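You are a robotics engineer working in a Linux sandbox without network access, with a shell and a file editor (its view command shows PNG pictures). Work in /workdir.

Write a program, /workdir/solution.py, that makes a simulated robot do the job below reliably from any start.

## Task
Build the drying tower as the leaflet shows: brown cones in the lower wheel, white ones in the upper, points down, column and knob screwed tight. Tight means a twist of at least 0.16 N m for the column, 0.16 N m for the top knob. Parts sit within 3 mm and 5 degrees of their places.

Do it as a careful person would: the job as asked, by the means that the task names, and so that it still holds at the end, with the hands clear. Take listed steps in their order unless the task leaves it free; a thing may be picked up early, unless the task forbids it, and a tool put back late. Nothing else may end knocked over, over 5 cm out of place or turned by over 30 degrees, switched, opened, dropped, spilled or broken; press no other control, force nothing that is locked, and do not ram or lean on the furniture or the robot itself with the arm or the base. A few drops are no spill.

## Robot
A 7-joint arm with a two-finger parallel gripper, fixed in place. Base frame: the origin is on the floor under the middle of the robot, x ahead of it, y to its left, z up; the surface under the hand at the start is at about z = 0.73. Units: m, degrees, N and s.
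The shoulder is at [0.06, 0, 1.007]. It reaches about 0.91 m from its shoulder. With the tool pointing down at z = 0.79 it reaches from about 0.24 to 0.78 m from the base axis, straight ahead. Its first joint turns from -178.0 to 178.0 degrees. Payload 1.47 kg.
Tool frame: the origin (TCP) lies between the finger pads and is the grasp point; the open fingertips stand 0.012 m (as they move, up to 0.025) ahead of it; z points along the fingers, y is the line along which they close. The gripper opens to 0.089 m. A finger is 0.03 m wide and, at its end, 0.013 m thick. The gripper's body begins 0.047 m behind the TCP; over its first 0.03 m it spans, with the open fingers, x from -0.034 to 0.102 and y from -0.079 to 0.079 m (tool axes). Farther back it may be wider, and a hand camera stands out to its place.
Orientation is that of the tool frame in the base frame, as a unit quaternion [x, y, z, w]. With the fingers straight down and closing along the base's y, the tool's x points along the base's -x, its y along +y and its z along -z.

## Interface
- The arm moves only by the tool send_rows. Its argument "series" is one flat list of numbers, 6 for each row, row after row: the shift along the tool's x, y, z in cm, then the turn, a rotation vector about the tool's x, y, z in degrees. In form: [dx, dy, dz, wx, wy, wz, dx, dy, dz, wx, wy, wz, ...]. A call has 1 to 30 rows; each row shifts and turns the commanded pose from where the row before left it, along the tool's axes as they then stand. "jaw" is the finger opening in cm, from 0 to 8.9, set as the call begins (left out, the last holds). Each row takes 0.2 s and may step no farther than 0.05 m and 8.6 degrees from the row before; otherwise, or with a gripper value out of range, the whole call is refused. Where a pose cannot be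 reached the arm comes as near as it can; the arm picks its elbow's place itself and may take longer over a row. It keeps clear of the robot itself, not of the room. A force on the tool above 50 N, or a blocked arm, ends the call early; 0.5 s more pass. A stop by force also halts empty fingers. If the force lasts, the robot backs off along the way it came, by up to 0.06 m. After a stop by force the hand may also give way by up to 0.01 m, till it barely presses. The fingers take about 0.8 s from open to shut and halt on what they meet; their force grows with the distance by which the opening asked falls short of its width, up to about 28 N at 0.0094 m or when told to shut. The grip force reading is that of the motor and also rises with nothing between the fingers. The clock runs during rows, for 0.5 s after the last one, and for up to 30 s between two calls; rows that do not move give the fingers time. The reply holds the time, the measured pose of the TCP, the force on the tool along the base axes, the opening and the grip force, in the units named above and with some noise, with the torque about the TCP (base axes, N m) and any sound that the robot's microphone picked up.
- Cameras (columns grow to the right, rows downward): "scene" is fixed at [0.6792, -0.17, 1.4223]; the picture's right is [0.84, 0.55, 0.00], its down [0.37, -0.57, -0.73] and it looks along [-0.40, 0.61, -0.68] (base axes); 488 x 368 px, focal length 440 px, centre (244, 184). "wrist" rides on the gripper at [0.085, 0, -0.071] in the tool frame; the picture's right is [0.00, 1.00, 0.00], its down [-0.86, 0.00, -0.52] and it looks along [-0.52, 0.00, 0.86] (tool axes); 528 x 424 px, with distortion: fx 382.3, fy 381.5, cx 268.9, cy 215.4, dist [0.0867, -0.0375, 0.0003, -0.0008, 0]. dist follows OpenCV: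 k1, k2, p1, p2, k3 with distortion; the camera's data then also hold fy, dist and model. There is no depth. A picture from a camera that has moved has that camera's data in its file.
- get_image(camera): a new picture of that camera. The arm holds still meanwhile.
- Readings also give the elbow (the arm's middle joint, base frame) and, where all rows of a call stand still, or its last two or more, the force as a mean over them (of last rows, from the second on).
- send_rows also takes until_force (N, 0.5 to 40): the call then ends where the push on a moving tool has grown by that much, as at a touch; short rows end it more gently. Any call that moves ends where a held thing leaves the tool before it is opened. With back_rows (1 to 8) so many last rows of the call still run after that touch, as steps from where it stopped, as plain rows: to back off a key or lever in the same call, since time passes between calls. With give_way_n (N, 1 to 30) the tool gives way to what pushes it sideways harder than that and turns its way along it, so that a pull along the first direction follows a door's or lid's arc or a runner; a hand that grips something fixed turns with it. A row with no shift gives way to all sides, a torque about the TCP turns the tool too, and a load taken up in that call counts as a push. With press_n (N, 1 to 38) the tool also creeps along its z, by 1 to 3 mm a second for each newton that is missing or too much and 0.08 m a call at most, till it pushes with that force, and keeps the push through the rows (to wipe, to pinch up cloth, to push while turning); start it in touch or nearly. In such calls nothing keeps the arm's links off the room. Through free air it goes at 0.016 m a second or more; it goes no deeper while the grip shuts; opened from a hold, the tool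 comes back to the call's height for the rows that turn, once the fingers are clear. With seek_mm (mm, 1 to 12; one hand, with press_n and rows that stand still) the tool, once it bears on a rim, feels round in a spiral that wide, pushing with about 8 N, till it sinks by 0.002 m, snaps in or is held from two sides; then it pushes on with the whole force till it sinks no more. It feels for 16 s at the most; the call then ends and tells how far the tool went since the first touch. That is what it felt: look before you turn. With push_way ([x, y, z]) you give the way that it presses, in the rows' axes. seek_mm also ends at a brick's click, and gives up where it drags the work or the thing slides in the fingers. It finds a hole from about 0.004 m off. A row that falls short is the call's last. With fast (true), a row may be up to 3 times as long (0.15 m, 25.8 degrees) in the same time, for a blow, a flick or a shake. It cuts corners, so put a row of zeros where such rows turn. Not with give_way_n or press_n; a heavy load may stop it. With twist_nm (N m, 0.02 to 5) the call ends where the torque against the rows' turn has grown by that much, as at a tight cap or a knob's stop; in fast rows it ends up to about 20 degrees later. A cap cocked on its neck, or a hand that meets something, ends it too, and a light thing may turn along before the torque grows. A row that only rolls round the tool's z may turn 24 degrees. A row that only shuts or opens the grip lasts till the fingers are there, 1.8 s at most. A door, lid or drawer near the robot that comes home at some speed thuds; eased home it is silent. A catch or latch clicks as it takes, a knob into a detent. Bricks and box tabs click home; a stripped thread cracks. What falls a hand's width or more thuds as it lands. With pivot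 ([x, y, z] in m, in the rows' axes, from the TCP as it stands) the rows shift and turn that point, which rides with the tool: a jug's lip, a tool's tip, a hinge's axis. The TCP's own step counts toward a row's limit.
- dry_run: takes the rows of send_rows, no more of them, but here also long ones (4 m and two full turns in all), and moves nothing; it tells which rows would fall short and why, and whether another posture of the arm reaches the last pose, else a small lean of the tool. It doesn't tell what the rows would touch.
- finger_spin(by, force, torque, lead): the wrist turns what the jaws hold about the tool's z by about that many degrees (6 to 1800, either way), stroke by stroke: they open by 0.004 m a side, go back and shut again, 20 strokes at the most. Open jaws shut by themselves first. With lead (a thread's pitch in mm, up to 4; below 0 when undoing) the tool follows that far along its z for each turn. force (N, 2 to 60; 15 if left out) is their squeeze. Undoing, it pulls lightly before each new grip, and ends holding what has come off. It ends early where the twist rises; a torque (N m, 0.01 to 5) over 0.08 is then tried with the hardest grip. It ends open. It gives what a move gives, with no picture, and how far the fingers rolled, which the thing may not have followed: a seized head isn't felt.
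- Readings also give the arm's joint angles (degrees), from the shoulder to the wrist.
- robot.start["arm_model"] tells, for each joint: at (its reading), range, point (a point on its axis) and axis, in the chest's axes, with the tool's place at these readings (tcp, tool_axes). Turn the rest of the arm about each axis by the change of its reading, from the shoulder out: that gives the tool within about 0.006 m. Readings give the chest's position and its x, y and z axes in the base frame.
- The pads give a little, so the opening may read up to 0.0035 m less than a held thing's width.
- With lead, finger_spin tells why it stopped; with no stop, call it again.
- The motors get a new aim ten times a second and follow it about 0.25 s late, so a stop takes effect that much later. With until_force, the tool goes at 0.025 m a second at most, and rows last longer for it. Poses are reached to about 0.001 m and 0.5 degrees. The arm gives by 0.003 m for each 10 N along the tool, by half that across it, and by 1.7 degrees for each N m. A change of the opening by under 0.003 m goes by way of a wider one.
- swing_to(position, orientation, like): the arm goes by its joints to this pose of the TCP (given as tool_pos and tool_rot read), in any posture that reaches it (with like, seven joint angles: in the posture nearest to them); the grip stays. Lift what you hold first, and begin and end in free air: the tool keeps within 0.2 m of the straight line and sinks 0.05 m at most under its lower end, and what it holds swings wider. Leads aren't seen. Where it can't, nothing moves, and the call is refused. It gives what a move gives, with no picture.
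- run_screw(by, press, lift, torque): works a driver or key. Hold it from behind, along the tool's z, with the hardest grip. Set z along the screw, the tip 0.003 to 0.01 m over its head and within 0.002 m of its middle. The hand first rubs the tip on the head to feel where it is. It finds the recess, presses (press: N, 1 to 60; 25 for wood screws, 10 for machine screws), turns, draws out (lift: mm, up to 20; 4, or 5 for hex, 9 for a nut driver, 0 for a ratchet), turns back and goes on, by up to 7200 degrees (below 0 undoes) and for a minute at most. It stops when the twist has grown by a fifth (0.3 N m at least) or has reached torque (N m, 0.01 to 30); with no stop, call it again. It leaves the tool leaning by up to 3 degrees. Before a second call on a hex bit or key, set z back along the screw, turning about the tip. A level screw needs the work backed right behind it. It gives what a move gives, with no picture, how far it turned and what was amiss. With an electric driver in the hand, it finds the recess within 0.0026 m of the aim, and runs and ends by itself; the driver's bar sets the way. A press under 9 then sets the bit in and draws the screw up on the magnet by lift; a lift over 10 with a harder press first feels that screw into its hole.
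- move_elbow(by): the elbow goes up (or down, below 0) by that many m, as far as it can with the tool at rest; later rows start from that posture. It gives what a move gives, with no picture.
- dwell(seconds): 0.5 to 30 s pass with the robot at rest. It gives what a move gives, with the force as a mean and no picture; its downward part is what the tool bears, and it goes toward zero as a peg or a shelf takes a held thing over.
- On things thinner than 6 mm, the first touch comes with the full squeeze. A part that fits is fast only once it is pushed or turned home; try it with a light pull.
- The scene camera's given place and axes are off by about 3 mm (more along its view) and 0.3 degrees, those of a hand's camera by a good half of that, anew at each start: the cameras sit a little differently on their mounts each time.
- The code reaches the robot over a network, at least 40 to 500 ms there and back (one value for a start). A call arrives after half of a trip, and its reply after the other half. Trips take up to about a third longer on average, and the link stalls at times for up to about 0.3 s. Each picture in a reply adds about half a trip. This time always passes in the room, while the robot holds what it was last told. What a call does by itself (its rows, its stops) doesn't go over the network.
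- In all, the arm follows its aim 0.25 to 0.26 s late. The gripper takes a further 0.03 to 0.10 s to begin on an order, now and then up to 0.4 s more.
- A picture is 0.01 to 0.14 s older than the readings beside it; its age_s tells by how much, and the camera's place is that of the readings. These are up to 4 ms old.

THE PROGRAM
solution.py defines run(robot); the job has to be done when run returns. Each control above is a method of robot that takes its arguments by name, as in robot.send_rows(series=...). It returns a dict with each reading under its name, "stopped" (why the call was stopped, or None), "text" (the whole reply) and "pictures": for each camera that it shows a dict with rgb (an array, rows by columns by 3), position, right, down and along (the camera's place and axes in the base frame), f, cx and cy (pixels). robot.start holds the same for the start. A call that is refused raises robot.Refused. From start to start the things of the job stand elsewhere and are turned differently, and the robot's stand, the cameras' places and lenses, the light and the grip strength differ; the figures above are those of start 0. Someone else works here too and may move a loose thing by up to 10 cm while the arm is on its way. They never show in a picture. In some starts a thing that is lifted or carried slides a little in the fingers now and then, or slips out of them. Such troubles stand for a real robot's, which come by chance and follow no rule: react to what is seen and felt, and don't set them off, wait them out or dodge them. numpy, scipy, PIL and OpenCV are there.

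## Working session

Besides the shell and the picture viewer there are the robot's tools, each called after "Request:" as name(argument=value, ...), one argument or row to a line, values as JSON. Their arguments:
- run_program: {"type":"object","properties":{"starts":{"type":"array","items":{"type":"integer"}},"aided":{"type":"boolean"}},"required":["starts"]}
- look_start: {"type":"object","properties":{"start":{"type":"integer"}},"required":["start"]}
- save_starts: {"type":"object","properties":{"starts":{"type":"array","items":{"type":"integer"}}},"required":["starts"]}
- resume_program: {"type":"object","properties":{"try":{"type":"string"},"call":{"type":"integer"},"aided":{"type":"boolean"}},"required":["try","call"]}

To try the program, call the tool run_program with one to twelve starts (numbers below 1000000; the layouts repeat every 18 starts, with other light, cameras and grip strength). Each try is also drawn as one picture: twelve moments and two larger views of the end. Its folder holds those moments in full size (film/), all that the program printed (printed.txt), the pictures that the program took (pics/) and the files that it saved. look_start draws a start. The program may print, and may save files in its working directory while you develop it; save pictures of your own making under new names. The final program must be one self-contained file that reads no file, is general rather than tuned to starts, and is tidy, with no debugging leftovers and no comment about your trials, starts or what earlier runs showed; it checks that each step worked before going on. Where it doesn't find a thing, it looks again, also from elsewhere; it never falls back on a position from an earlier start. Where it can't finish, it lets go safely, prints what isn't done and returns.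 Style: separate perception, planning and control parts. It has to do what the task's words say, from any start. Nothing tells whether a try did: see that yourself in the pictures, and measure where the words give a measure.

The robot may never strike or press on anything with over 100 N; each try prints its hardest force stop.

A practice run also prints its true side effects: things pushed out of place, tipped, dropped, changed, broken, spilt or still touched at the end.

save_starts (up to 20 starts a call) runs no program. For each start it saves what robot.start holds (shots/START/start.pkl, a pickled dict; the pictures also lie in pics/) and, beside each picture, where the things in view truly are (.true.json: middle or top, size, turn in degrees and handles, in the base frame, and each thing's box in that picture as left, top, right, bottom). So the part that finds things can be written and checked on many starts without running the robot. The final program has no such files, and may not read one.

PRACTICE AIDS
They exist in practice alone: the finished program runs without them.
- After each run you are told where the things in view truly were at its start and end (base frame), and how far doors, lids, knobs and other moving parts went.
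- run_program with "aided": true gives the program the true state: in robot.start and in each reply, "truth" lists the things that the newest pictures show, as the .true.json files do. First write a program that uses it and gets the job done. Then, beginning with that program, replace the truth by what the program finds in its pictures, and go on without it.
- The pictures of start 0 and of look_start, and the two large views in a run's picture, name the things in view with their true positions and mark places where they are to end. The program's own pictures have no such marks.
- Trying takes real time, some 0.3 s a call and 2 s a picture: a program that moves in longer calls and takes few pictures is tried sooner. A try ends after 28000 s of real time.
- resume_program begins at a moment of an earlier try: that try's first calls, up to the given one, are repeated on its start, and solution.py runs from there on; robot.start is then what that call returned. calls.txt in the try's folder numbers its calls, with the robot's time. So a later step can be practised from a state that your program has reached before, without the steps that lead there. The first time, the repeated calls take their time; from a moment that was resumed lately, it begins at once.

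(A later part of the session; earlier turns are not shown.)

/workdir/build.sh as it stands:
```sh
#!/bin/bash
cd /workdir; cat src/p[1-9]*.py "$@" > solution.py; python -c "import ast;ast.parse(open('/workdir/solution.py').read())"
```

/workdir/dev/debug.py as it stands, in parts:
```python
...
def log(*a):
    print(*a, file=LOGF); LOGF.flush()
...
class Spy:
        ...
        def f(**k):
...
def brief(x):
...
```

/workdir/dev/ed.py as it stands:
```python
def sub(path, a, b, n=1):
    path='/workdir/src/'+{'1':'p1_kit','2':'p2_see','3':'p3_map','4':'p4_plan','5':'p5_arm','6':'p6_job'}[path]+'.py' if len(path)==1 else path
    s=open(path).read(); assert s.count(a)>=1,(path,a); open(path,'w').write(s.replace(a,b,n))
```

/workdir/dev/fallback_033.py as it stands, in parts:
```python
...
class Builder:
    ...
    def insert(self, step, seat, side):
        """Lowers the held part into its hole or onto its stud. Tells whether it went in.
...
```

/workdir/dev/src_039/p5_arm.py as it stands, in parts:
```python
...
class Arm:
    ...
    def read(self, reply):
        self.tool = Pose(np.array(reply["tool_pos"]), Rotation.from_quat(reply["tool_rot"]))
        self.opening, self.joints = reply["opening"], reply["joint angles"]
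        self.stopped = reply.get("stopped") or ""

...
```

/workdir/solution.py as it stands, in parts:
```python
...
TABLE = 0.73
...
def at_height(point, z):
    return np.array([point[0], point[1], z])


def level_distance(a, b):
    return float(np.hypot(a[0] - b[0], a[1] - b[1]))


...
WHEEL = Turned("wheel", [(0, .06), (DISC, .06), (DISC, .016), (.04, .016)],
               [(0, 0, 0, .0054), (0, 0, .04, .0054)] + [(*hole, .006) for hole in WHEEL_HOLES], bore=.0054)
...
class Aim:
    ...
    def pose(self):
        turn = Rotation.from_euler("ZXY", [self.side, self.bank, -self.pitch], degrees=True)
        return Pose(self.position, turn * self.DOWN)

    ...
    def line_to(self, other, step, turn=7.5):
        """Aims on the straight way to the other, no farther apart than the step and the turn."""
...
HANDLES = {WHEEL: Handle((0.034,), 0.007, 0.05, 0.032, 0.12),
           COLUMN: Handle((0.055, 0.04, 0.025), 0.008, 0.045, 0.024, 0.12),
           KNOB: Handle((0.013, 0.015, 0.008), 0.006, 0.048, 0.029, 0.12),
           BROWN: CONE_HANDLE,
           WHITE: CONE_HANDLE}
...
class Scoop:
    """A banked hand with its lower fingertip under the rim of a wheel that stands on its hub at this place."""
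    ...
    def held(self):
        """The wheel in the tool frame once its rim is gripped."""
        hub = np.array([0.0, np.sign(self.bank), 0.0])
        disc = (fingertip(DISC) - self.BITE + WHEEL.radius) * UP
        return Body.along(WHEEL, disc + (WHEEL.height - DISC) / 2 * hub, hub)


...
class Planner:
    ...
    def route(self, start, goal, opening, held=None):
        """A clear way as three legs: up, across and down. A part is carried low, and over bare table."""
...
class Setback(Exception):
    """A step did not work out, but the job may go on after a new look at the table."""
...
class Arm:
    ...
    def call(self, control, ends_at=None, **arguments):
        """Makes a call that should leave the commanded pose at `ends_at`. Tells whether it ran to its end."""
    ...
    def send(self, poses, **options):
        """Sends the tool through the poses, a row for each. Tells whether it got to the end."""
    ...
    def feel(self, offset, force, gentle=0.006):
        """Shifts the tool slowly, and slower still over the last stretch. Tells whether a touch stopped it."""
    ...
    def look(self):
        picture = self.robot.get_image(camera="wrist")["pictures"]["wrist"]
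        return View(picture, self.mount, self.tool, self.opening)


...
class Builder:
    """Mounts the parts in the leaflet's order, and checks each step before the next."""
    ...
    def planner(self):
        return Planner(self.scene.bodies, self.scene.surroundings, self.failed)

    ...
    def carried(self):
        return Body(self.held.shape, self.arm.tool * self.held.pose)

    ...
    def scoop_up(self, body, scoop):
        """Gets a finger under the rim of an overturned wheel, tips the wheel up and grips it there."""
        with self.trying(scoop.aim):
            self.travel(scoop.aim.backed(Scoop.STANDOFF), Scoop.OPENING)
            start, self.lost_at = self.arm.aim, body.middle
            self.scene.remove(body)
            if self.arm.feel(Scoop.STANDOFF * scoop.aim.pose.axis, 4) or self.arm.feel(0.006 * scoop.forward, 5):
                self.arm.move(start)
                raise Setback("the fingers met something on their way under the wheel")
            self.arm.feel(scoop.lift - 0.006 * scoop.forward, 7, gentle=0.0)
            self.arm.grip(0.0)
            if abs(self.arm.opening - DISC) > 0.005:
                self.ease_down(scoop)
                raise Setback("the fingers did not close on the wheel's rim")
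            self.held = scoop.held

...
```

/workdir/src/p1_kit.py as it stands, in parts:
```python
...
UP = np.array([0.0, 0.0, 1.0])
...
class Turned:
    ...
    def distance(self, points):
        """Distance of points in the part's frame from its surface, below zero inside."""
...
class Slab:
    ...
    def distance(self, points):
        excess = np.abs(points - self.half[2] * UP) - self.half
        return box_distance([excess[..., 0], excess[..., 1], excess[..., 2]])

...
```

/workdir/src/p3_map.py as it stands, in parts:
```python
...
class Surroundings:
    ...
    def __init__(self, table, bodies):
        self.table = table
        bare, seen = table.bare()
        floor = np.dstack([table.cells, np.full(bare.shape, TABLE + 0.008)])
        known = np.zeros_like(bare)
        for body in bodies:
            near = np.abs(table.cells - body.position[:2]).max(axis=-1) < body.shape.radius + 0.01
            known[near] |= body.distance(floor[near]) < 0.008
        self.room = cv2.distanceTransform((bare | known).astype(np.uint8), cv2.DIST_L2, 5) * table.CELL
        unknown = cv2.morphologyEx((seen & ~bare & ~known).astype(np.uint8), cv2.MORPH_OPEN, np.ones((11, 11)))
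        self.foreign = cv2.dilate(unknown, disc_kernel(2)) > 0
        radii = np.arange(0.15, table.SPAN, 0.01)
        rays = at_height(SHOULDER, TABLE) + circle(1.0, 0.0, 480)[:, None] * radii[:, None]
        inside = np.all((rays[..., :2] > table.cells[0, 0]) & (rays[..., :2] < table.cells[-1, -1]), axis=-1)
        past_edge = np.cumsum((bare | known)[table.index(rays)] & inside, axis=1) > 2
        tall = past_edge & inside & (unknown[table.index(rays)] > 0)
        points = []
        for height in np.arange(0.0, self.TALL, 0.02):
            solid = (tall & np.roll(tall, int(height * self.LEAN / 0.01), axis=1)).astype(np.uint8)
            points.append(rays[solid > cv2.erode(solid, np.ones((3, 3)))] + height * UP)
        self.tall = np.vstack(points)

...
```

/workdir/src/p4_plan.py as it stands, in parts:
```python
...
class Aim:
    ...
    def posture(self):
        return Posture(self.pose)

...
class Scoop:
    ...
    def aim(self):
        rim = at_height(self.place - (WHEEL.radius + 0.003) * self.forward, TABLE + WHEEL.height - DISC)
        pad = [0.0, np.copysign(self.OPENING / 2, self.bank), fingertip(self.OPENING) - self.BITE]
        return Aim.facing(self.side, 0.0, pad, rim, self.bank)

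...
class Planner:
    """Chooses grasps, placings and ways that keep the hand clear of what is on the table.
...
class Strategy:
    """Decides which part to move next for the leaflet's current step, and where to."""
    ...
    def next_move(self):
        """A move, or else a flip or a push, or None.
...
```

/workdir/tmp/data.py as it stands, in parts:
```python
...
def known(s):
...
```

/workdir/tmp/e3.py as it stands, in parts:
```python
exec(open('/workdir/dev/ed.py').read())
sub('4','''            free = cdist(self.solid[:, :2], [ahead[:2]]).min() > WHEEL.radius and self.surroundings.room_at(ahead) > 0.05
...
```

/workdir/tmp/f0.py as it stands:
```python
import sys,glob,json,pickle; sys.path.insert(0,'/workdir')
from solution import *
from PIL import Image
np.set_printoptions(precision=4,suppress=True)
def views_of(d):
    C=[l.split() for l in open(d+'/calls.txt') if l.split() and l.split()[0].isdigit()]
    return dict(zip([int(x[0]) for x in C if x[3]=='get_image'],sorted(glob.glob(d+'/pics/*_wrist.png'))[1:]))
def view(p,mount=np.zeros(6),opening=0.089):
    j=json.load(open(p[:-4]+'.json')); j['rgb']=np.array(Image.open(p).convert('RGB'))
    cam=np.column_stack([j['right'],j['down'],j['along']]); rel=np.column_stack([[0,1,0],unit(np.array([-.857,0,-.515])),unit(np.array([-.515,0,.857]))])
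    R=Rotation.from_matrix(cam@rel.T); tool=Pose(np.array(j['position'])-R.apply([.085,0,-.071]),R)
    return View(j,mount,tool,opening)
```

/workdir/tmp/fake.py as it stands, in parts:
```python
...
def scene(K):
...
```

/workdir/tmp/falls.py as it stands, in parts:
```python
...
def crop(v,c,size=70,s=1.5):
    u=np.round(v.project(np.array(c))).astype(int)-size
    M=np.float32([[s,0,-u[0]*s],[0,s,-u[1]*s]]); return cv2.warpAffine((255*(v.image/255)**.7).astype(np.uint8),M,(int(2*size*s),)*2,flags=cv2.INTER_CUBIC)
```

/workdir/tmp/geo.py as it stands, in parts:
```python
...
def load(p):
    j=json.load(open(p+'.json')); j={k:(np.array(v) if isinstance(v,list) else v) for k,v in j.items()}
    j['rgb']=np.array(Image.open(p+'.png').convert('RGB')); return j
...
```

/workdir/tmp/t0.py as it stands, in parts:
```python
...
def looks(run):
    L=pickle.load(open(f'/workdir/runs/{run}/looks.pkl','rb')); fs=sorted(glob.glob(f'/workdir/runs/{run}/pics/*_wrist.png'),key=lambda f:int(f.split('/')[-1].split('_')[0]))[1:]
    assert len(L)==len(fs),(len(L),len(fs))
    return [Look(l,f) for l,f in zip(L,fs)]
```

```bash
cd /workdir && cat > tmp/e4.py <<'E'
exec(open('/workdir/dev/ed.py').read())
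sub('3','''            known[near] |= body.distance(floor[near]) < 0.008
''','''            known[near] |= np.minimum(body.distance(floor[near]), body.distance(floor[near] + 0.012 * UP)) < 0.008
''')
E
python tmp/e4.py && ./build.sh && cat > tmp/f4.py <<'E'
from f2 import *
t=time.time(); m=Strategy(sc,Planner(sc.bodies,sc.surroundings),0.).next_move(); print(type(m),time.time()-t)
for s in (m.up,m.down): print(s.place,s.aim.angles,np.round(s.aim.posture.joints))
E
cd tmp && python f4.py && cd .. && ./build.sh dev/debug.py dev/state213.py dev/flips.py
```

```text
['carrying block', 'white cone', 'white cone', 'white cone', 'white cone', 'white cone', 'knob', 'wheel']
<class 'solution.Flip'> 2.0866618156433105
[0.1262 0.5182 0.73  ] [ 2.6265  0.     45.    ] [ 61.  38.   0. 103.  47.  66. -49.]
[0.2323 0.5538 0.73  ] [  2.463   0.    -45.   ] [ 92.  44.   0.  93. -49.  66.  43.]
```

Request:
resume_program(
  try="039_start213",
  call=212,
  aided=true,
)

```text
start 213: the program ran to its end; ended at 743 s after 90 calls; force stops 0; side effects: none; picture: runs/041_start213/film.png
truly, at the start (base frame, m): tower foot middle [0.297, 0.327, 0.765], turned -42.0 degrees; cone wheel middle [0.191, 0.466, 0.75], turned -89.0 degrees; cone wheel middle [0.3, 0.669, 0.75], turned 13.0 degrees; brown cone middle [0.41, 0.44, 0.78], turned -50.0 degrees; brown cone middle [0.434, 0.411, 0.78], turned -50.0 degrees; brown cone middle [0.459, 0.382, 0.78], turned -50.0 degrees; brown cone middle [0.483, 0.352, 0.78], turned -50.0 degrees; brown cone middle [0.508, 0.323, 0.78], turned -50.0 degrees; white cone middle [0.444, 0.469, 0.78], turned -50.0 degrees; white cone middle [0.469, 0.44, 0.78], turned -50.0 degrees; white cone middle [0.493, 0.411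, 0.78], turned -50.0 degrees; white cone middle [0.518, 0.382, 0.78], turned -50.0 degrees; white cone middle [0.542, 0.352, 0.78], turned -50.0 degrees; column middle [0.11, 0.72, 0.786], turned -61.0 degrees; top knob middle [0.411, 0.574, 0.741], turned -59.0 degrees
truly, at the end (base frame, m): tower foot middle [0.297, 0.327, 0.765], turned -42.0 degrees; cone wheel middle [0.297, 0.326, 0.872], turned -34.0 degrees; cone wheel middle [0.297, 0.327, 0.77], turned -26.0 degrees; brown cone middle [0.329, 0.36, 0.795], turned -57.0 degrees; brown cone middle [0.29, 0.281, 0.795], turned -40.0 degrees; brown cone middle [0.339, 0.306, 0.795], turned -46.0 degrees; white cone middle [0.444, 0.469, 0.78], turned -50.0 degrees; white cone middle [0.468, 0.44, 0.78], turned -50.0 degrees; white cone middle [0.493, 0.411, 0.78], turned -50.0 degrees; white cone middle [0.518, 0.382, 0.78], turned -50.0 degrees; white cone middle [0.542, 0.352, 0.78], turned -50.0 degrees; column middle [0.297, 0.327, 0.847], turned -74.0 degrees; top knob middle [0.411, 0.574, 0.741], turned -59.0 degrees; carrying block middle [0.476, 0.396, 0.745], turned -50.0 degrees
CRASH (); print('RESULT', r or 'built')
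  File "solution.py", line 2420, in build
    self.fetch(step)
    ~~~~~~~~~~^^^^^^
  File "solution.py", line 2578, in fetch2
    if s.scene.tower.done >= STOP: raise KeyError('enough')
                                   ^^^^^^^^^^^^^^^^^^^^^^^^
KeyError: 'enough'
```

```bash
cd /workdir && grep -vE "^  (locate|tower|held|seated|hints)" runs/041_start213/dev.log | cut -c1-190 | head -40
```

```text
#1 t=0 cpu=1 recover  J=[49, -14, 5, 106, 1, 87, -12]
#1 t=0 cpu=1 survey    J=[49, -14, 5, 106, 1, 87, -12]
  surveyed True 3 carry(0.57@44 z0) knob(0.67@59 z0) foot(0.40@54 z0) missing ['wheel']
#8 t=546.5 cpu=20 look_for wheel(0.52@75 z20) lean 0 J=[31, -14, -2, 105, -1, 57, 0]
  fallen wheel(0.52@75 z20) lean 180 share 0.86 err [ 0.2 -1.1  0. ] lean 180.0/180 yaw -34.8
  best_flip True
#38 scoop_up (0.52@75 z0) [ 19.9   0.  -45. ] J=[  48.    5.   32.  124.   -3.   52. -128.] o=0.0883
   done J=[ 85.  20.   6. 123. -65.  53.  40.] o=0.0245 [([0.231, 0.508, 0.773], 138), ([0.297, 0.327, 0.77], 0)]
#53 ease_down (0.58@85 z0) [-0.2  0.  45. ] J=[ 58.  38.  14.  94.  40.  65. -34.] o=0.024
   truth [([0.066, 0.584, 0.788], 46), ([0.297, 0.327, 0.77], 0)]
   done J=[ 51.  43.  12.  85.  36.  73. -37.] o=0.06 [([0.075, 0.584, 0.75], 0), ([0.297, 0.327, 0.77], 0)]
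#58 t=668.4 cpu=36 look_for wheel(0.58@85 z20) lean 0 J=[51, 43, 12, 85, 36, 73, -37]
  fallen wheel(0.58@89 z20) lean 0 share 0.88 err [ 0.  -1.3  0. ] lean 0.0/0 yaw -0.3
#73 t=696.5 cpu=46 take wheel(0.58@89 z20) lean 0 r=0.583 roll=-0 pitch=0 J=[107, 24, -28, 101, 13, 58, 125]
#82 t=723.5 cpu=49 mount wheel J=[89, 32, -1, 100, 0, 48, 0]
  lowered high=17.0 r=0.403 roll=-21 pitch=0 off [ 0.5 -0.1  0. ]
Traceback (most recent call last):
  File "solution.py", line 2537, in run
    r = B.build(); B.withdraw(); print('RESULT', r or 'built')
  File "solution.py", line 2420, in build
    self.fetch(step)
    ~~~~~~~~~~^^^^^^
  File "solution.py", line 2578, in fetch2
    if s.scene.tower.done >= STOP: raise KeyError('enough')
                                   ^^^^^^^^^^^^^^^^^^^^^^^^
KeyError: 'enough'

END #90 t=742.8 done=8 cpu=54
```

```bash
cd /workdir && sed -n '/#73 /,/^Traceback/p' runs/041_start213/dev.log | cut -c1-170; grep -E "^  tower" runs/041_start213/dev.log | cut -c1-150; for d in runs/037_*; do echo $d $(grep -A9 -E "mount wheel" $d/dev.log | grep -E "^  (held|seated) wheel|lowered" | sed -E 's/.*(held|seated).*yaw /\1 /; s/ *lowered high=([0-9.-]+).*/low \1/' | tr '\n' ' '); done | cut -c1-170
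```

```text
#73 t=696.5 cpu=46 take wheel(0.58@89 z20) lean 0 r=0.583 roll=-0 pitch=0 J=[107, 24, -28, 101, 13, 58, 125]
  locate wheel share 0.87 moved [ 0.  -0.3  0. ] -0.1 err [ 0.  -1.5  0. ] lean 0.0/0 yaw -0.4
  locate wheel share 0.67 moved [ 0.3 -0.3  0. ] -0.0 err [ 0.4 -1.8  0. ] lean 0.0/0 yaw -0.4
#82 t=723.5 cpu=49 mount wheel J=[89, 32, -1, 100, 0, 48, 0]
  held wheel at [ 0.6  0.  52.8] same o=0.0308 err [-0.7 -0.3 -0. ] lean 0.1/0 yaw 0.7
  tower share 0.87 moved [0. 0. 0.] [-0.1  0. ] err [ 0.4 -0.9  0. ] lean 0.0/0 yaw 0.1
  lowered high=17.0 r=0.403 roll=-21 pitch=0 off [ 0.5 -0.1  0. ]
  tower share 0.60 moved [0. 0. 0.] [0.  5.5] err [0.4 0.1 0. ] lean 0.0/0 yaw 13.9
  seated wheel share 0.44 dz 0.9 lean 0.8 err [0.4 0.1 0. ] lean 0.0/0 yaw 13.9
Traceback (most recent call last):
runs/037_start112 held -0.5 low 0.0 seated -0.1 held -0.2 low 0.4 seated 0.0
runs/037_start113 held -0.4 low 0.2 seated 0.8 held 1.2 low 0.4 seated 0.6
runs/037_start114 held -3.0 low 0.3 seated -0.1 held -1.0 low 0.5 seated -0.2
runs/037_start115 held -0.3 low 37.0 seated 0.1 held -0.2 low 2.0 seated 0.4
runs/037_start116 held -0.6 low 0.9 seated 0.1 held -0.4 low 0.3 seated -0.1
runs/037_start117 held 6.5 low 0.8 seated -0.1 held 0.6 low 0.7 seated 0.4
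runs/037_start118 held 0.3 low 0.3 seated 0.7 held -0.0 low 0.7 seated -0.4
runs/037_start119 held -0.2 low 38.7 seated -2.6 held 0.4 low 0.2 seated 0.7
runs/037_start120 held 0.7 low 5.1 seated -0.5 held -0.2 low 36.9 seated -0.3
runs/037_start121 held 0.7 low 10.4 seated -0.3 held -0.1 low 37.1 seated -0.3
runs/037_start122 held -1.3 low -0.1 seated 0.5 held -0.7 low 36.4 seated -0.1
runs/037_start123 held -0.2 low 37.8 seated -0.2 held 0.1 low 0.4 seated 0.4
```

```bash
cd /workdir && ls tmp/*.png pics 2>/dev/null | grep -iE "leaf|sheet" | head; python - <<'E'
import glob
from PIL import Image
import sys; sys.path.insert(0,'tmp')
from f0 import views_of
a=views_of('runs/038_start201')[204]; b=views_of('runs/038_start207')[35]; c=views_of('runs/038_start206')[316]
S=Image.new('RGB',(1600,560))
S.paste(Image.open(a).crop((40,0,440,200)).resize((800,400),Image.LANCZOS),(0,0))
S.paste(Image.open(b).crop((200,0,528,220)).resize((800,536),Image.LANCZOS),(800,0))
S.save('tmp/m.png')
E
```

```text
(no output)
```

View /workdir/tmp/m.png

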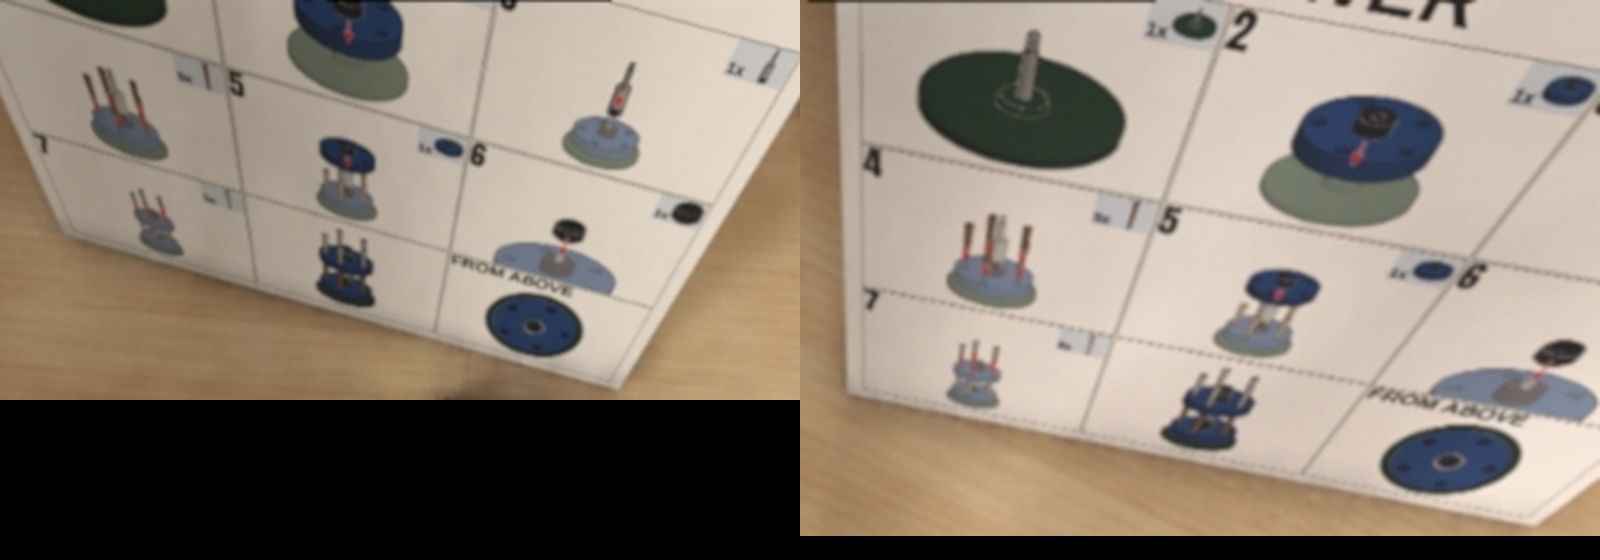

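```bash
cd /workdir && python - <<'E'
import glob,pickle,numpy as np
w=lambda a:(a+36)%72-36
for d in sorted(glob.glob('runs/03[4-7]_*')):
    try: L=pickle.load(open(d+'/looks.pkl','rb'))
    except Exception: continue
    low=None; seq={}; lows={}
    for l in L:
        if not l['tower']: continue
        n=len(l['tower'][1]); T=[t for t in l['truth'] or [] if t['name']=='cone wheel']
        for t in T:
            if abs(t['centre'][2]-.77)<.004 and n>=1: low=t['yaw']; lows.setdefault(min(n,8),[]).append(low)
        for t in T:
            if abs(t['centre'][2]-.872)<.004 and n>=8 and low is not None: seq.setdefault(n,[]).append((round(w(t['yaw']-low)),round(w(l['tower'][2][1]-t['yaw']))))
    if 9 in seq and 8 in seq: print(d[5:].replace('_start',':'),seq[8][0],seq[8][-1][0],seq[9][0],seq[max(seq)][-1][0],end=' | ')
E
```

```text
034:72 (1, -2) 1 (1, -1) 3 | 034:73 (0, 0) 0 (-2, 2) -2 | 034:75 (0, 0) 0 (0, -1) 3 | 034:77 (1, -1) 1 (1, 0) 3 | 034:78 (-5, 5) -5 (-7, 2) -7 | 034:79 (0, 0) 0 (0, 0) 0 | 034:80 (0, 0) 0 (-1, 0) -3 | 034:81 (0, 0) 0 (0, -1) 1 | 034:82 (-2, 2) -2 (-2, 0) -4 | 034:83 (-1, 0) -1 (-1, -1) -2 | 036:84 (-4, 3) -4 (-3, -1) -3 | 036:85 (-2, 2) -2 (-2, 0) -2 | 036:86 (0, 0) -21 (-21, 1) -21 | 036:87 (0, 0) 0 (0, 0) 2 | 036:88 (0, 0) 0 (0, -1) 0 | 036:90 (0, 0) 0 (0, 0) 0 | 036:91 (0, 0) 0 (1, -2) 0 | 036:92 (1, -1) 1 (0, 0) 0 | 036:93 (-1, 1) -1 (-1, 1) 0 | 037:112 (1, 0) 1 (2, -1) 0 | 037:113 (-1, 1) -1 (-1, 1) 0 | 037:114 (0, 0) 0 (0, 0) 1 | 037:115 (0, 0) 0 (0, 1) -4 | 037:116 (0, 0) 0 (-1, 1) -3 | 037:117 (7, -7) 7 (7, 1) 6 | 037:118 (0, 0) 0 (1, -1) 0 | 037:119 (-1, 0) -1 (0, 0) 0 | 037:120 (0, 0) 0 (1, -1) 4 | 037:121 (0, 0) 0 (-1, 1) -1 | 037:122 (1, -1) 1 (1, 0) -1 | 037:123 (-1, 1) -1 (-2, 1) -2 | 
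```

```bash
cd /workdir && sed -i 's/^TRIPS, STOP = .*/TRIPS, STOP = [(0.66, 80), (0.6, 70), (0.44, 76), (0.6, 18), (0.47, 20), (0.62, 90), (0.72, 78)], 8/; s/raise KeyError(.enough.)/B.PATIENCE = 0; raise Setback("enough")/; s/if s.scene.tower.done >= STOP: B.PATIENCE = 0; raise/if s.scene.tower.done >= STOP: B.PATIENCE = 0; raise/' dev/flips.py && ./build.sh dev/debug.py dev/state213.py dev/flips.py
```

```text
(no output)
```

Request:
resume_program(
  try="039_start213",
  call=212,
  aided=true,
)

```text
start 213: the program ran to its end; ended at 1662 s after 435 calls; force stops 1, the hardest at 50 N; side effects: none; picture: runs/042_start213/film.png
truly, at the start (base frame, m): tower foot middle [0.297, 0.327, 0.765], turned -42.0 degrees; cone wheel middle [0.191, 0.466, 0.75], turned -89.0 degrees; cone wheel middle [0.3, 0.669, 0.75], turned 13.0 degrees; brown cone middle [0.41, 0.44, 0.78], turned -50.0 degrees; brown cone middle [0.434, 0.411, 0.78], turned -50.0 degrees; brown cone middle [0.459, 0.382, 0.78], turned -50.0 degrees; brown cone middle [0.483, 0.352, 0.78], turned -50.0 degrees; brown cone middle [0.508, 0.323, 0.78], turned -50.0 degrees; white cone middle [0.444, 0.469, 0.78], turned -50.0 degrees; white cone middle [0.469, 0.44, 0.78], turned -50.0 degrees; white cone middle [0.493, 0.411, 0.78], turned -50.0 degrees; white cone middle [0.518, 0.382, 0.78], turned -50.0 degrees; white cone middle [0.542, 0.352, 0.78], turned -50.0 degrees; column middle [0.11, 0.72, 0.786], turned -61.0 degrees; top knob middle [0.411, 0.574, 0.741], turned -59.0 degrees
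truly, at the end (base frame, m): tower foot middle [0.297, 0.327, 0.765], turned -42.0 degrees; cone wheel middle [0.298, 0.327, 0.872], turned -26.0 degrees; cone wheel middle [0.297, 0.327, 0.77], turned -26.0 degrees; brown cone middle [0.29, 0.281, 0.795], turned -40.0 degrees; brown cone middle [0.339, 0.306, 0.795], turned -46.0 degrees; white cone middle [0.444, 0.469, 0.78], turned -50.0 degrees; white cone middle [0.468, 0.44, 0.78], turned -50.0 degrees; white cone middle [0.493, 0.411, 0.78], turned -50.0 degrees; white cone middle [0.518, 0.382, 0.78], turned -50.0 degrees; white cone middle [0.542, 0.352, 0.78], turned -50.0 degrees; column middle [0.297, 0.327, 0.847], turned -74.0 degrees; top knob middle [0.411, 0.574, 0.741], turned -59.0 degrees; carrying block middle [0.476, 0.396, 0.745], turned -50.0 degrees
RESULT enough
```

```bash
cd /workdir && grep -vE "^  (locate|tower|held|seated|hints)|look_for|best_flip True|   truth" runs/042_start213/dev.log | sed -E 's/J=\[[^]]*\]//; s/, \(\[0.29[0-9], 0.32[0-9], 0.77\], 0\)//' | cut -c1-130 | head -70
```

```text
#1 t=0 cpu=1 recover  
#1 t=0 cpu=1 survey    
  surveyed True 3 carry(0.57@44 z0) knob(0.67@59 z0) foot(0.40@54 z0) missing ['wheel']
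  fallen wheel(0.52@75 z20) lean 180 share 0.86 err [ 0.2 -1.1  0. ] lean 180.0/180 yaw -2.7
  trip 0.66 80 True
#26 scoop_up (0.52@75 z0) [ -0.4   0.  -45. ]  o=0.0883
   done  o=0.024 [([0.231, 0.496, 0.773], 138)]
#41 ease_down (0.66@80 z0) [ -4.2   0.  -45. ]  o=0.024
   done  o=0.0598 [([0.2, 0.647, 0.75], 180)]
  fallen wheel(0.66@78 z20) lean 180 share 0.87 err [-0.4 -0.5  0. ] lean 180.0/180 yaw -23.9
  trip 0.6 70 True
#63 scoop_up (0.66@78 z0) [ 18.2   0.  -45. ]  o=0.0888
   done  o=0.0245 [([0.237, 0.654, 0.773], 139)]
#78 ease_down (0.60@70 z0) [  5.4   0.  -45. ]  o=0.0239
   done  o=0.0597 [([0.289, 0.558, 0.75], 180)]
  fallen wheel(0.60@68 z20) lean 180 share 0.86 err [ 0.1 -0.5  0. ] lean 180.0/180 yaw -28.3
  trip 0.44 76 True
#96 scoop_up (0.60@68 z0) [  7.7   0.  -45. ]  o=0.089
   done  o=0.0243 [([0.328, 0.551, 0.772], 139)]
#107 ease_down (0.44@76 z0) [ -2.4   0.  -45. ]  o=0.024
   done  o=0.0598 [([0.19, 0.423, 0.75], 180)]
  fallen wheel(0.44@73 z20) lean 180 share 0.85 err [-0.3 -0.9  0. ] lean 180.0/180 yaw -4.8
  trip 0.6 18 True
#121 scoop_up (0.44@73 z0) [ 21.2   0.  -45. ]  o=0.0884
   done  o=0.0242 [([0.225, 0.43, 0.773], 138)]
#134 ease_down (0.60@18 z0) [ 38.3   0.  -45. ]  o=0.0242
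   done  o=0.0601 [([0.651, 0.177, 0.75], 180)]
  fallen wheel(0.62@17 z20) lean 180 share 0.85 err [-0.3 -1.3  0. ] lean 180.0/180 yaw 15.0
  trip 0.47 20 True
#152 scoop_up (0.62@17 z0) [-12.1   0.   45. ]  o=0.0887
   done  o=0.0243 [([0.65, 0.212, 0.773], 138)]
#167 ease_down (0.47@20 z0) [-14.2   0.   45. ]  o=0.0239
   done  o=0.0602 [([0.495, 0.179, 0.75], 180)]
  fallen wheel(0.47@22 z20) lean 180 share 0.84 err [ 0.2 -1.3  0. ] lean 180.0/180 yaw 17.2
  trip 0.62 90 True
#195 scoop_up (0.47@22 z0) [23.3  0.  45. ]  o=0.0886
   done  o=0.0243 [([0.473, 0.206, 0.773], 139)]
#213 ease_down (0.62@90 z0) [-5.5  0.  45. ]  o=0.0238
   done  o=0.06 [([0.033, 0.626, 0.75], 180)]
  fallen wheel(0.63@92 z20) lean 180 share 0.87 err [ 0.1 -0.9  0. ] lean 180.0/180 yaw 27.7
  trip 0.72 78 True
#233 scoop_up (0.63@92 z0) [  3.1   0.  -45. ]  o=0.089
   done  o=0.0238 [([0.067, 0.633, 0.774], 137)]
#246 ease_down (0.72@78 z0) [ 18.3   0.  -45. ]  o=0.0238
   done  o=0.06 [([0.224, 0.697, 0.744], 180)]
  fallen wheel(0.72@77 z20) lean 180 share 0.86 err [-0.2 -0.8  6. ] lean 180.0/180 yaw -16.9
#264 scoop_up (0.72@77 z0) [ 19.6   0.  -45. ]  o=0.0888
    #268 send_rows p=[0.1723, 0.6864, 0.7777] F=[-0.4, -0.1, 0.2] o=0.0597  ['stops so far: 1, the hardest at 50 N', 'stopped in r
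#269 !!! SETBACK the fingers met something on their way under the wheel
#269 t=1191.7 cpu=160 recover  
#269 t=1191.7 cpu=160 survey    
  surveyed True 3 carry(0.57@44 z0) knob(0.67@59 z0) foot(0.40@54 z0) missing ['wheel']
  fallen wheel(0.74@73 z20) lean 180 share 0.85 err [ 0.1 -0.3  6. ] lean 180.0/180 yaw -20.4
#295 scoop_up (0.74@73 z0) [ 23.6   0.  -45. ]  o=0.0888
#300 ease_down (0.74@73 z0) [ 23.6   0.  -45. ]  o=0.0
   done  o=0.0597 [([0.293, 0.703, 0.745], 180)]
#305 !!! SETBACK the fingers did not close on the wheel's rim
#305 t=1302.2 cpu=195 recover  
#305 t=1302.2 cpu=195 survey    
  surveyed True 3 carry(0.57@44 z0) knob(0.67@59 z0) foot(0.40@54 z0) missing ['wheel']
  fallen wheel(0.74@72 z20) lean 180 share 0.85 err [ 0.2 -0.3  5. ] lean 180.0/180 yaw -29.9
#331 scoop_up (0.74@72 z0) [ 24.9   0.  -45. ]  o=0.0883
#339 ease_down (0.74@72 z0) [ 24.9   0.  -45. ]  o=0.0001
   done  o=0.0597 [([0.317, 0.698, 0.75], 180)]
#344 !!! SETBACK the fingers did not close on the wheel's rim
#344 t=1411.2 cpu=226 recover  
#344 t=1411.2 cpu=226 survey    
  surveyed True 3 carry(0.57@44 z0) knob(0.67@59 z0) foot(0.40@54 z0) missing ['wheel']
  fallen wheel(0.74@70 z20) lean 180 share 0.84 err [-0.6 -1.2  0. ] lean 180.0/180 yaw 33.2
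  best_flip False
```

```bash
cd /workdir && sed -n '/#246 ease_down/,/#269 !!!/p' runs/042_start213/dev.log | cut -c1-330; sed -n '/best_flip False/,$p' runs/042_start213/dev.log | grep -vE "^  (locate|tower|held|seated|hints)|look_for|   truth" | sed -E 's/J=\[[^]]*\]//' | cut -c1-130; python - <<'E'
import sys; sys.path.insert(0,'/workdir/tmp')
import glob,pickle
from PIL import Image, ImageDraw
d='/workdir/runs/042_start213'; L=pickle.load(open(d+'/looks.pkl','rb')); P=sorted(glob.glob(d+'/pics/*_wrist.png'))[-len(L):]
ks=[i for i,l in enumerate(L) if 240<=l['n']<=262]
S=Image.new('RGB',(400*4,321))
for j,i in enumerate(ks[:4]):
    im=Image.open(P[i]).convert('RGB').resize((400,321)); ImageDraw.Draw(im).text((4,4),str(L[i]['n']),fill='yellow'); S.paste(im,(400*j,0))
S.save('/workdir/tmp/m.png')
for i in ks: print(L[i]['n'],[(t['centre'],t['tilt']) for t in L[i]['truth'] if t['name']=='cone wheel'])
E
```

```text
#246 ease_down (0.72@78 z0) [ 18.3   0.  -45. ] J=[103.  56. -21.  68. -34.  56.  11.] o=0.0238
   truth [([0.247, 0.713, 0.773], 138), ([0.297, 0.327, 0.77], 0)]
   done J=[111.  55. -20.  70. -34.  61.  17.] o=0.06 [([0.224, 0.697, 0.744], 180), ([0.297, 0.327, 0.77], 0)]
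#251 t=1140.7 cpu=147 look_for wheel(0.72@78 z20) lean 0 J=[111, 55, -20, 70, -34, 61, 17]
  fallen wheel(0.72@77 z20) lean 180 share 0.86 err [-0.2 -0.8  6. ] lean 180.0/180 yaw -16.9
  best_flip True
#264 scoop_up (0.72@77 z0) [ 19.6   0.  -45. ] J=[ 87.  58. -26.  45.  22.  80. 126.] o=0.0888
    #268 send_rows p=[0.1723, 0.6864, 0.7777] F=[-0.4, -0.1, 0.2] o=0.0597 J=[94, 57, -3, 71, -52, 58, 24] ['stops so far: 1, the hardest at 50 N', 'stopped in row 17: the force on the tool passed its limit at 50 N (the readings are from after the stop); th
#269 !!! SETBACK the fingers met something on their way under the wheel
  best_flip False
#370 t=1480.7 cpu=257 push  
  fallen wheel(0.75@75 z20) lean 180 share 0.86 err [-64.8  22.9   0. ] lean 180.0/180 yaw -20.4
  best_flip True
#387 scoop_up (0.75@75 z0) [-32.   0.  45.]  o=0.0889
   done  o=0.024 [([0.227, 0.749, 0.773], 139), ([0.297, 0.327, 0.77], 0)]
#400 ease_down (0.61@77 z0) [ -1.7   0.  -45. ]  o=0.024
   done  o=0.0598 [([0.239, 0.586, 0.75], 0), ([0.297, 0.327, 0.77], 0)]
  fallen wheel(0.61@73 z20) lean 0 share 0.86 err [ 0.5 -0.9  0. ] lean 0.0/0 yaw 0.4
#420 t=1616.5 cpu=289 take wheel(0.61@73 z20) lean 0 r=0.612 roll=0 pitch=0 
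#427 t=1640.3 cpu=292 mount wheel 
  lowered high=0.4 r=0.404 roll=-12 pitch=-0 off [ 0.1 -0.2  0. ]
#434 !!! SETBACK enough
#434 t=1659.5 cpu=298 withdraw  
END #435 t=1662.3 done=8 cpu=298
241 [([0.067, 0.633, 0.774], 137), ([0.297, 0.327, 0.77], 0)]
247 [([0.247, 0.713, 0.773], 138), ([0.297, 0.327, 0.77], 0)]
251 [([0.224, 0.697, 0.744], 180), ([0.297, 0.327, 0.77], 0)]
256 [([0.224, 0.697, 0.744], 180), ([0.297, 0.327, 0.77], 0)]
258 [([0.224, 0.697, 0.744], 180), ([0.297, 0.327, 0.77], 0)]
260 [([0.224, 0.697, 0.744], 180), ([0.297, 0.327, 0.77], 0)]
```

View /workdir/tmp/m.png

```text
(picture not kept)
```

```bash
cd /workdir && cat > tmp/e5.py <<'E'
exec(open('/workdir/dev/ed.py').read())
sub('6','''            if self.arm.feel(Scoop.STANDOFF * scoop.aim.pose.axis, 4) or self.arm.feel(0.006 * scoop.forward, 5):
''','''            way_in = Scoop.STANDOFF * scoop.aim.pose.axis
            if self.arm.feel(way_in, 4, gentle=0.024) or self.arm.feel(0.006 * scoop.forward, 5):
''')
E
python tmp/e5.py && ./build.sh && awk 'length>120 {print FILENAME": "FNR}' src/*.py; python -m py_compile solution.py; cat dev/drops.py; cat dev/short.sh
```

```text
def sabotage(B):
    import random
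    rng = random.Random(int(abs(B.middle) * 1000) + int(SPY.start['pictures']['wrist']['rgb'].sum()) % 1000 + SEED)
    count = [0]; travel = Builder.travel; per = collections.Counter()
    def travel2(s, goal, opening=None):
        if not s.held or count[0] >= MAXDROPS or per[s.scene.tower.done] >= 1 or rng.random() > CHANCE[s.held.shape.name] or level_distance(goal.position, s.arm.tool.position) < 0.03:
            return travel(s, goal, opening)
        count[0] += 1; per[s.scene.tower.done] += 1
        legs = s.planner.route(s.arm.aim, goal, s.arm.opening, s.held)
        way = [s.arm.aim] + [a for leg in legs for a in leg]
        way = [b for a, c in zip(way, way[1:]) for b in a.line_to(c, 0.036, 8.0) if np.linalg.norm(c.position - a.position) > 1e-4]
        k = rng.randrange(0, len(way))
        s.arm.send([a.pose for a in way[:k]] or [s.arm.commanded])
        log(f'  DROP {brief(s.carried)} at row {k}/{len(way)} tower {level_distance(s.carried.middle, s.scene.tower.position):.3f}')
        s.arm.width = None
        if rng.random() < KEEP: raise Setback('deliberate half slip')
        s.arm.jaw = HANDLES[s.held.shape].wide
        s.arm.send([a.pose for a in (way[k:k + 1] * 2)], jaw=HANDLES[s.held.shape].wide * 100)
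        s.arm.call('dwell', s.arm.commanded, seconds=1.5)
        raise Setback('deliberate drop')
    Builder.travel = travel2
SEED, MAXDROPS, KEEP = 2, 3, .2
CHANCE = {'wheel': .3, 'column': .6, 'knob': .7, 'brown cone': .08, 'white cone': .1}
#!/bin/bash
# events of a run: setbacks with a little context
for d in /workdir/runs/$1*; do echo "== $(basename $d)"; grep -E "SETBACK|fallen|hints|NOT IN|set_down|lay_down|MOVED|high=(1[2-9]|[2-9][0-9])|END|Traceback|DROP|out of reach|LANDED|lean [1-9][0-9]+ r=" $d/dev.log | sed -E "s/ J=[^]]*]$//; s/ t=[0-9.]+ cpu=[0-9]+//" | cut -c1-230; done
```

```bash
cd /workdir && cat > dev/wdrops.py <<'E'


def sabotage(B):
    import random
    rng = random.Random(int(abs(B.middle) * 1000) + int(SPY.start['pictures']['wrist']['rgb'].sum()) % 1000 + SEED)
    travel = Builder.travel; per = collections.Counter()
    def wheels(): return [(np.round(np.subtract(t['centre'], at_height(B.scene.tower.position, TABLE)) * 1e3).astype(int).tolist(), t['tilt']) for t in SPY.truth if t['name'] == 'cone wheel']
    def travel2(s, goal, opening=None):
        done = s.scene.tower.done
        if (not s.held or s.held.shape is not WHEEL or per[done] >= DROPS.get(done, 0) or level_distance(goal.position, s.scene.tower.position) > 0.04
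                or level_distance(goal.position, s.arm.tool.position) < 0.05):
            return travel(s, goal, opening)
        per[done] += 1
        legs = s.planner.route(s.arm.aim, goal, s.arm.opening, s.held)
        way = [s.arm.aim] + [a for leg in legs for a in leg]
        way = [b for a, c in zip(way, way[1:]) for b in a.line_to(c, 0.036, 8.0) if np.linalg.norm(c.position - a.position) > 1e-4]
        want = rng.uniform(0.025, 0.125)
        k = int(np.argmin([abs(level_distance(a.position, s.scene.tower.position) - want) for a in way])) + 1
        s.arm.send([a.pose for a in way[:k]])
        log(f'  DROP step {done} {brief(s.carried)} tower {level_distance(s.carried.middle, s.scene.tower.position):.3f}')
        s.arm.width = None; s.arm.jaw = HANDLES[WHEEL].wide
        s.arm.send([s.arm.commanded] * 2, jaw=HANDLES[WHEEL].wide * 100)
        s.arm.call('dwell', s.arm.commanded, seconds=2.5)
        s.arm.look(); log('  LANDED', wheels())
        raise Setback('deliberate drop')
    Builder.travel = travel2
    flip = Builder.flip
    def flip2(s, f): log('  LANDED flip', brief(f.body)); flip(s, f)
    Builder.flip = flip2
    fetch = Builder.fetch
    def fetch2(s, step):
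        if s.scene.tower.done >= 8: B.PATIENCE = 0; raise Setback('enough')
        fetch(s, step)
    Builder.fetch = fetch2
    B.PATIENCE = 5
SEED, DROPS = 1, {0: 1, 7: 2}
E
./build.sh dev/debug.py dev/wdrops.py && python -m py_compile solution.py
```

```text
(no output)
```

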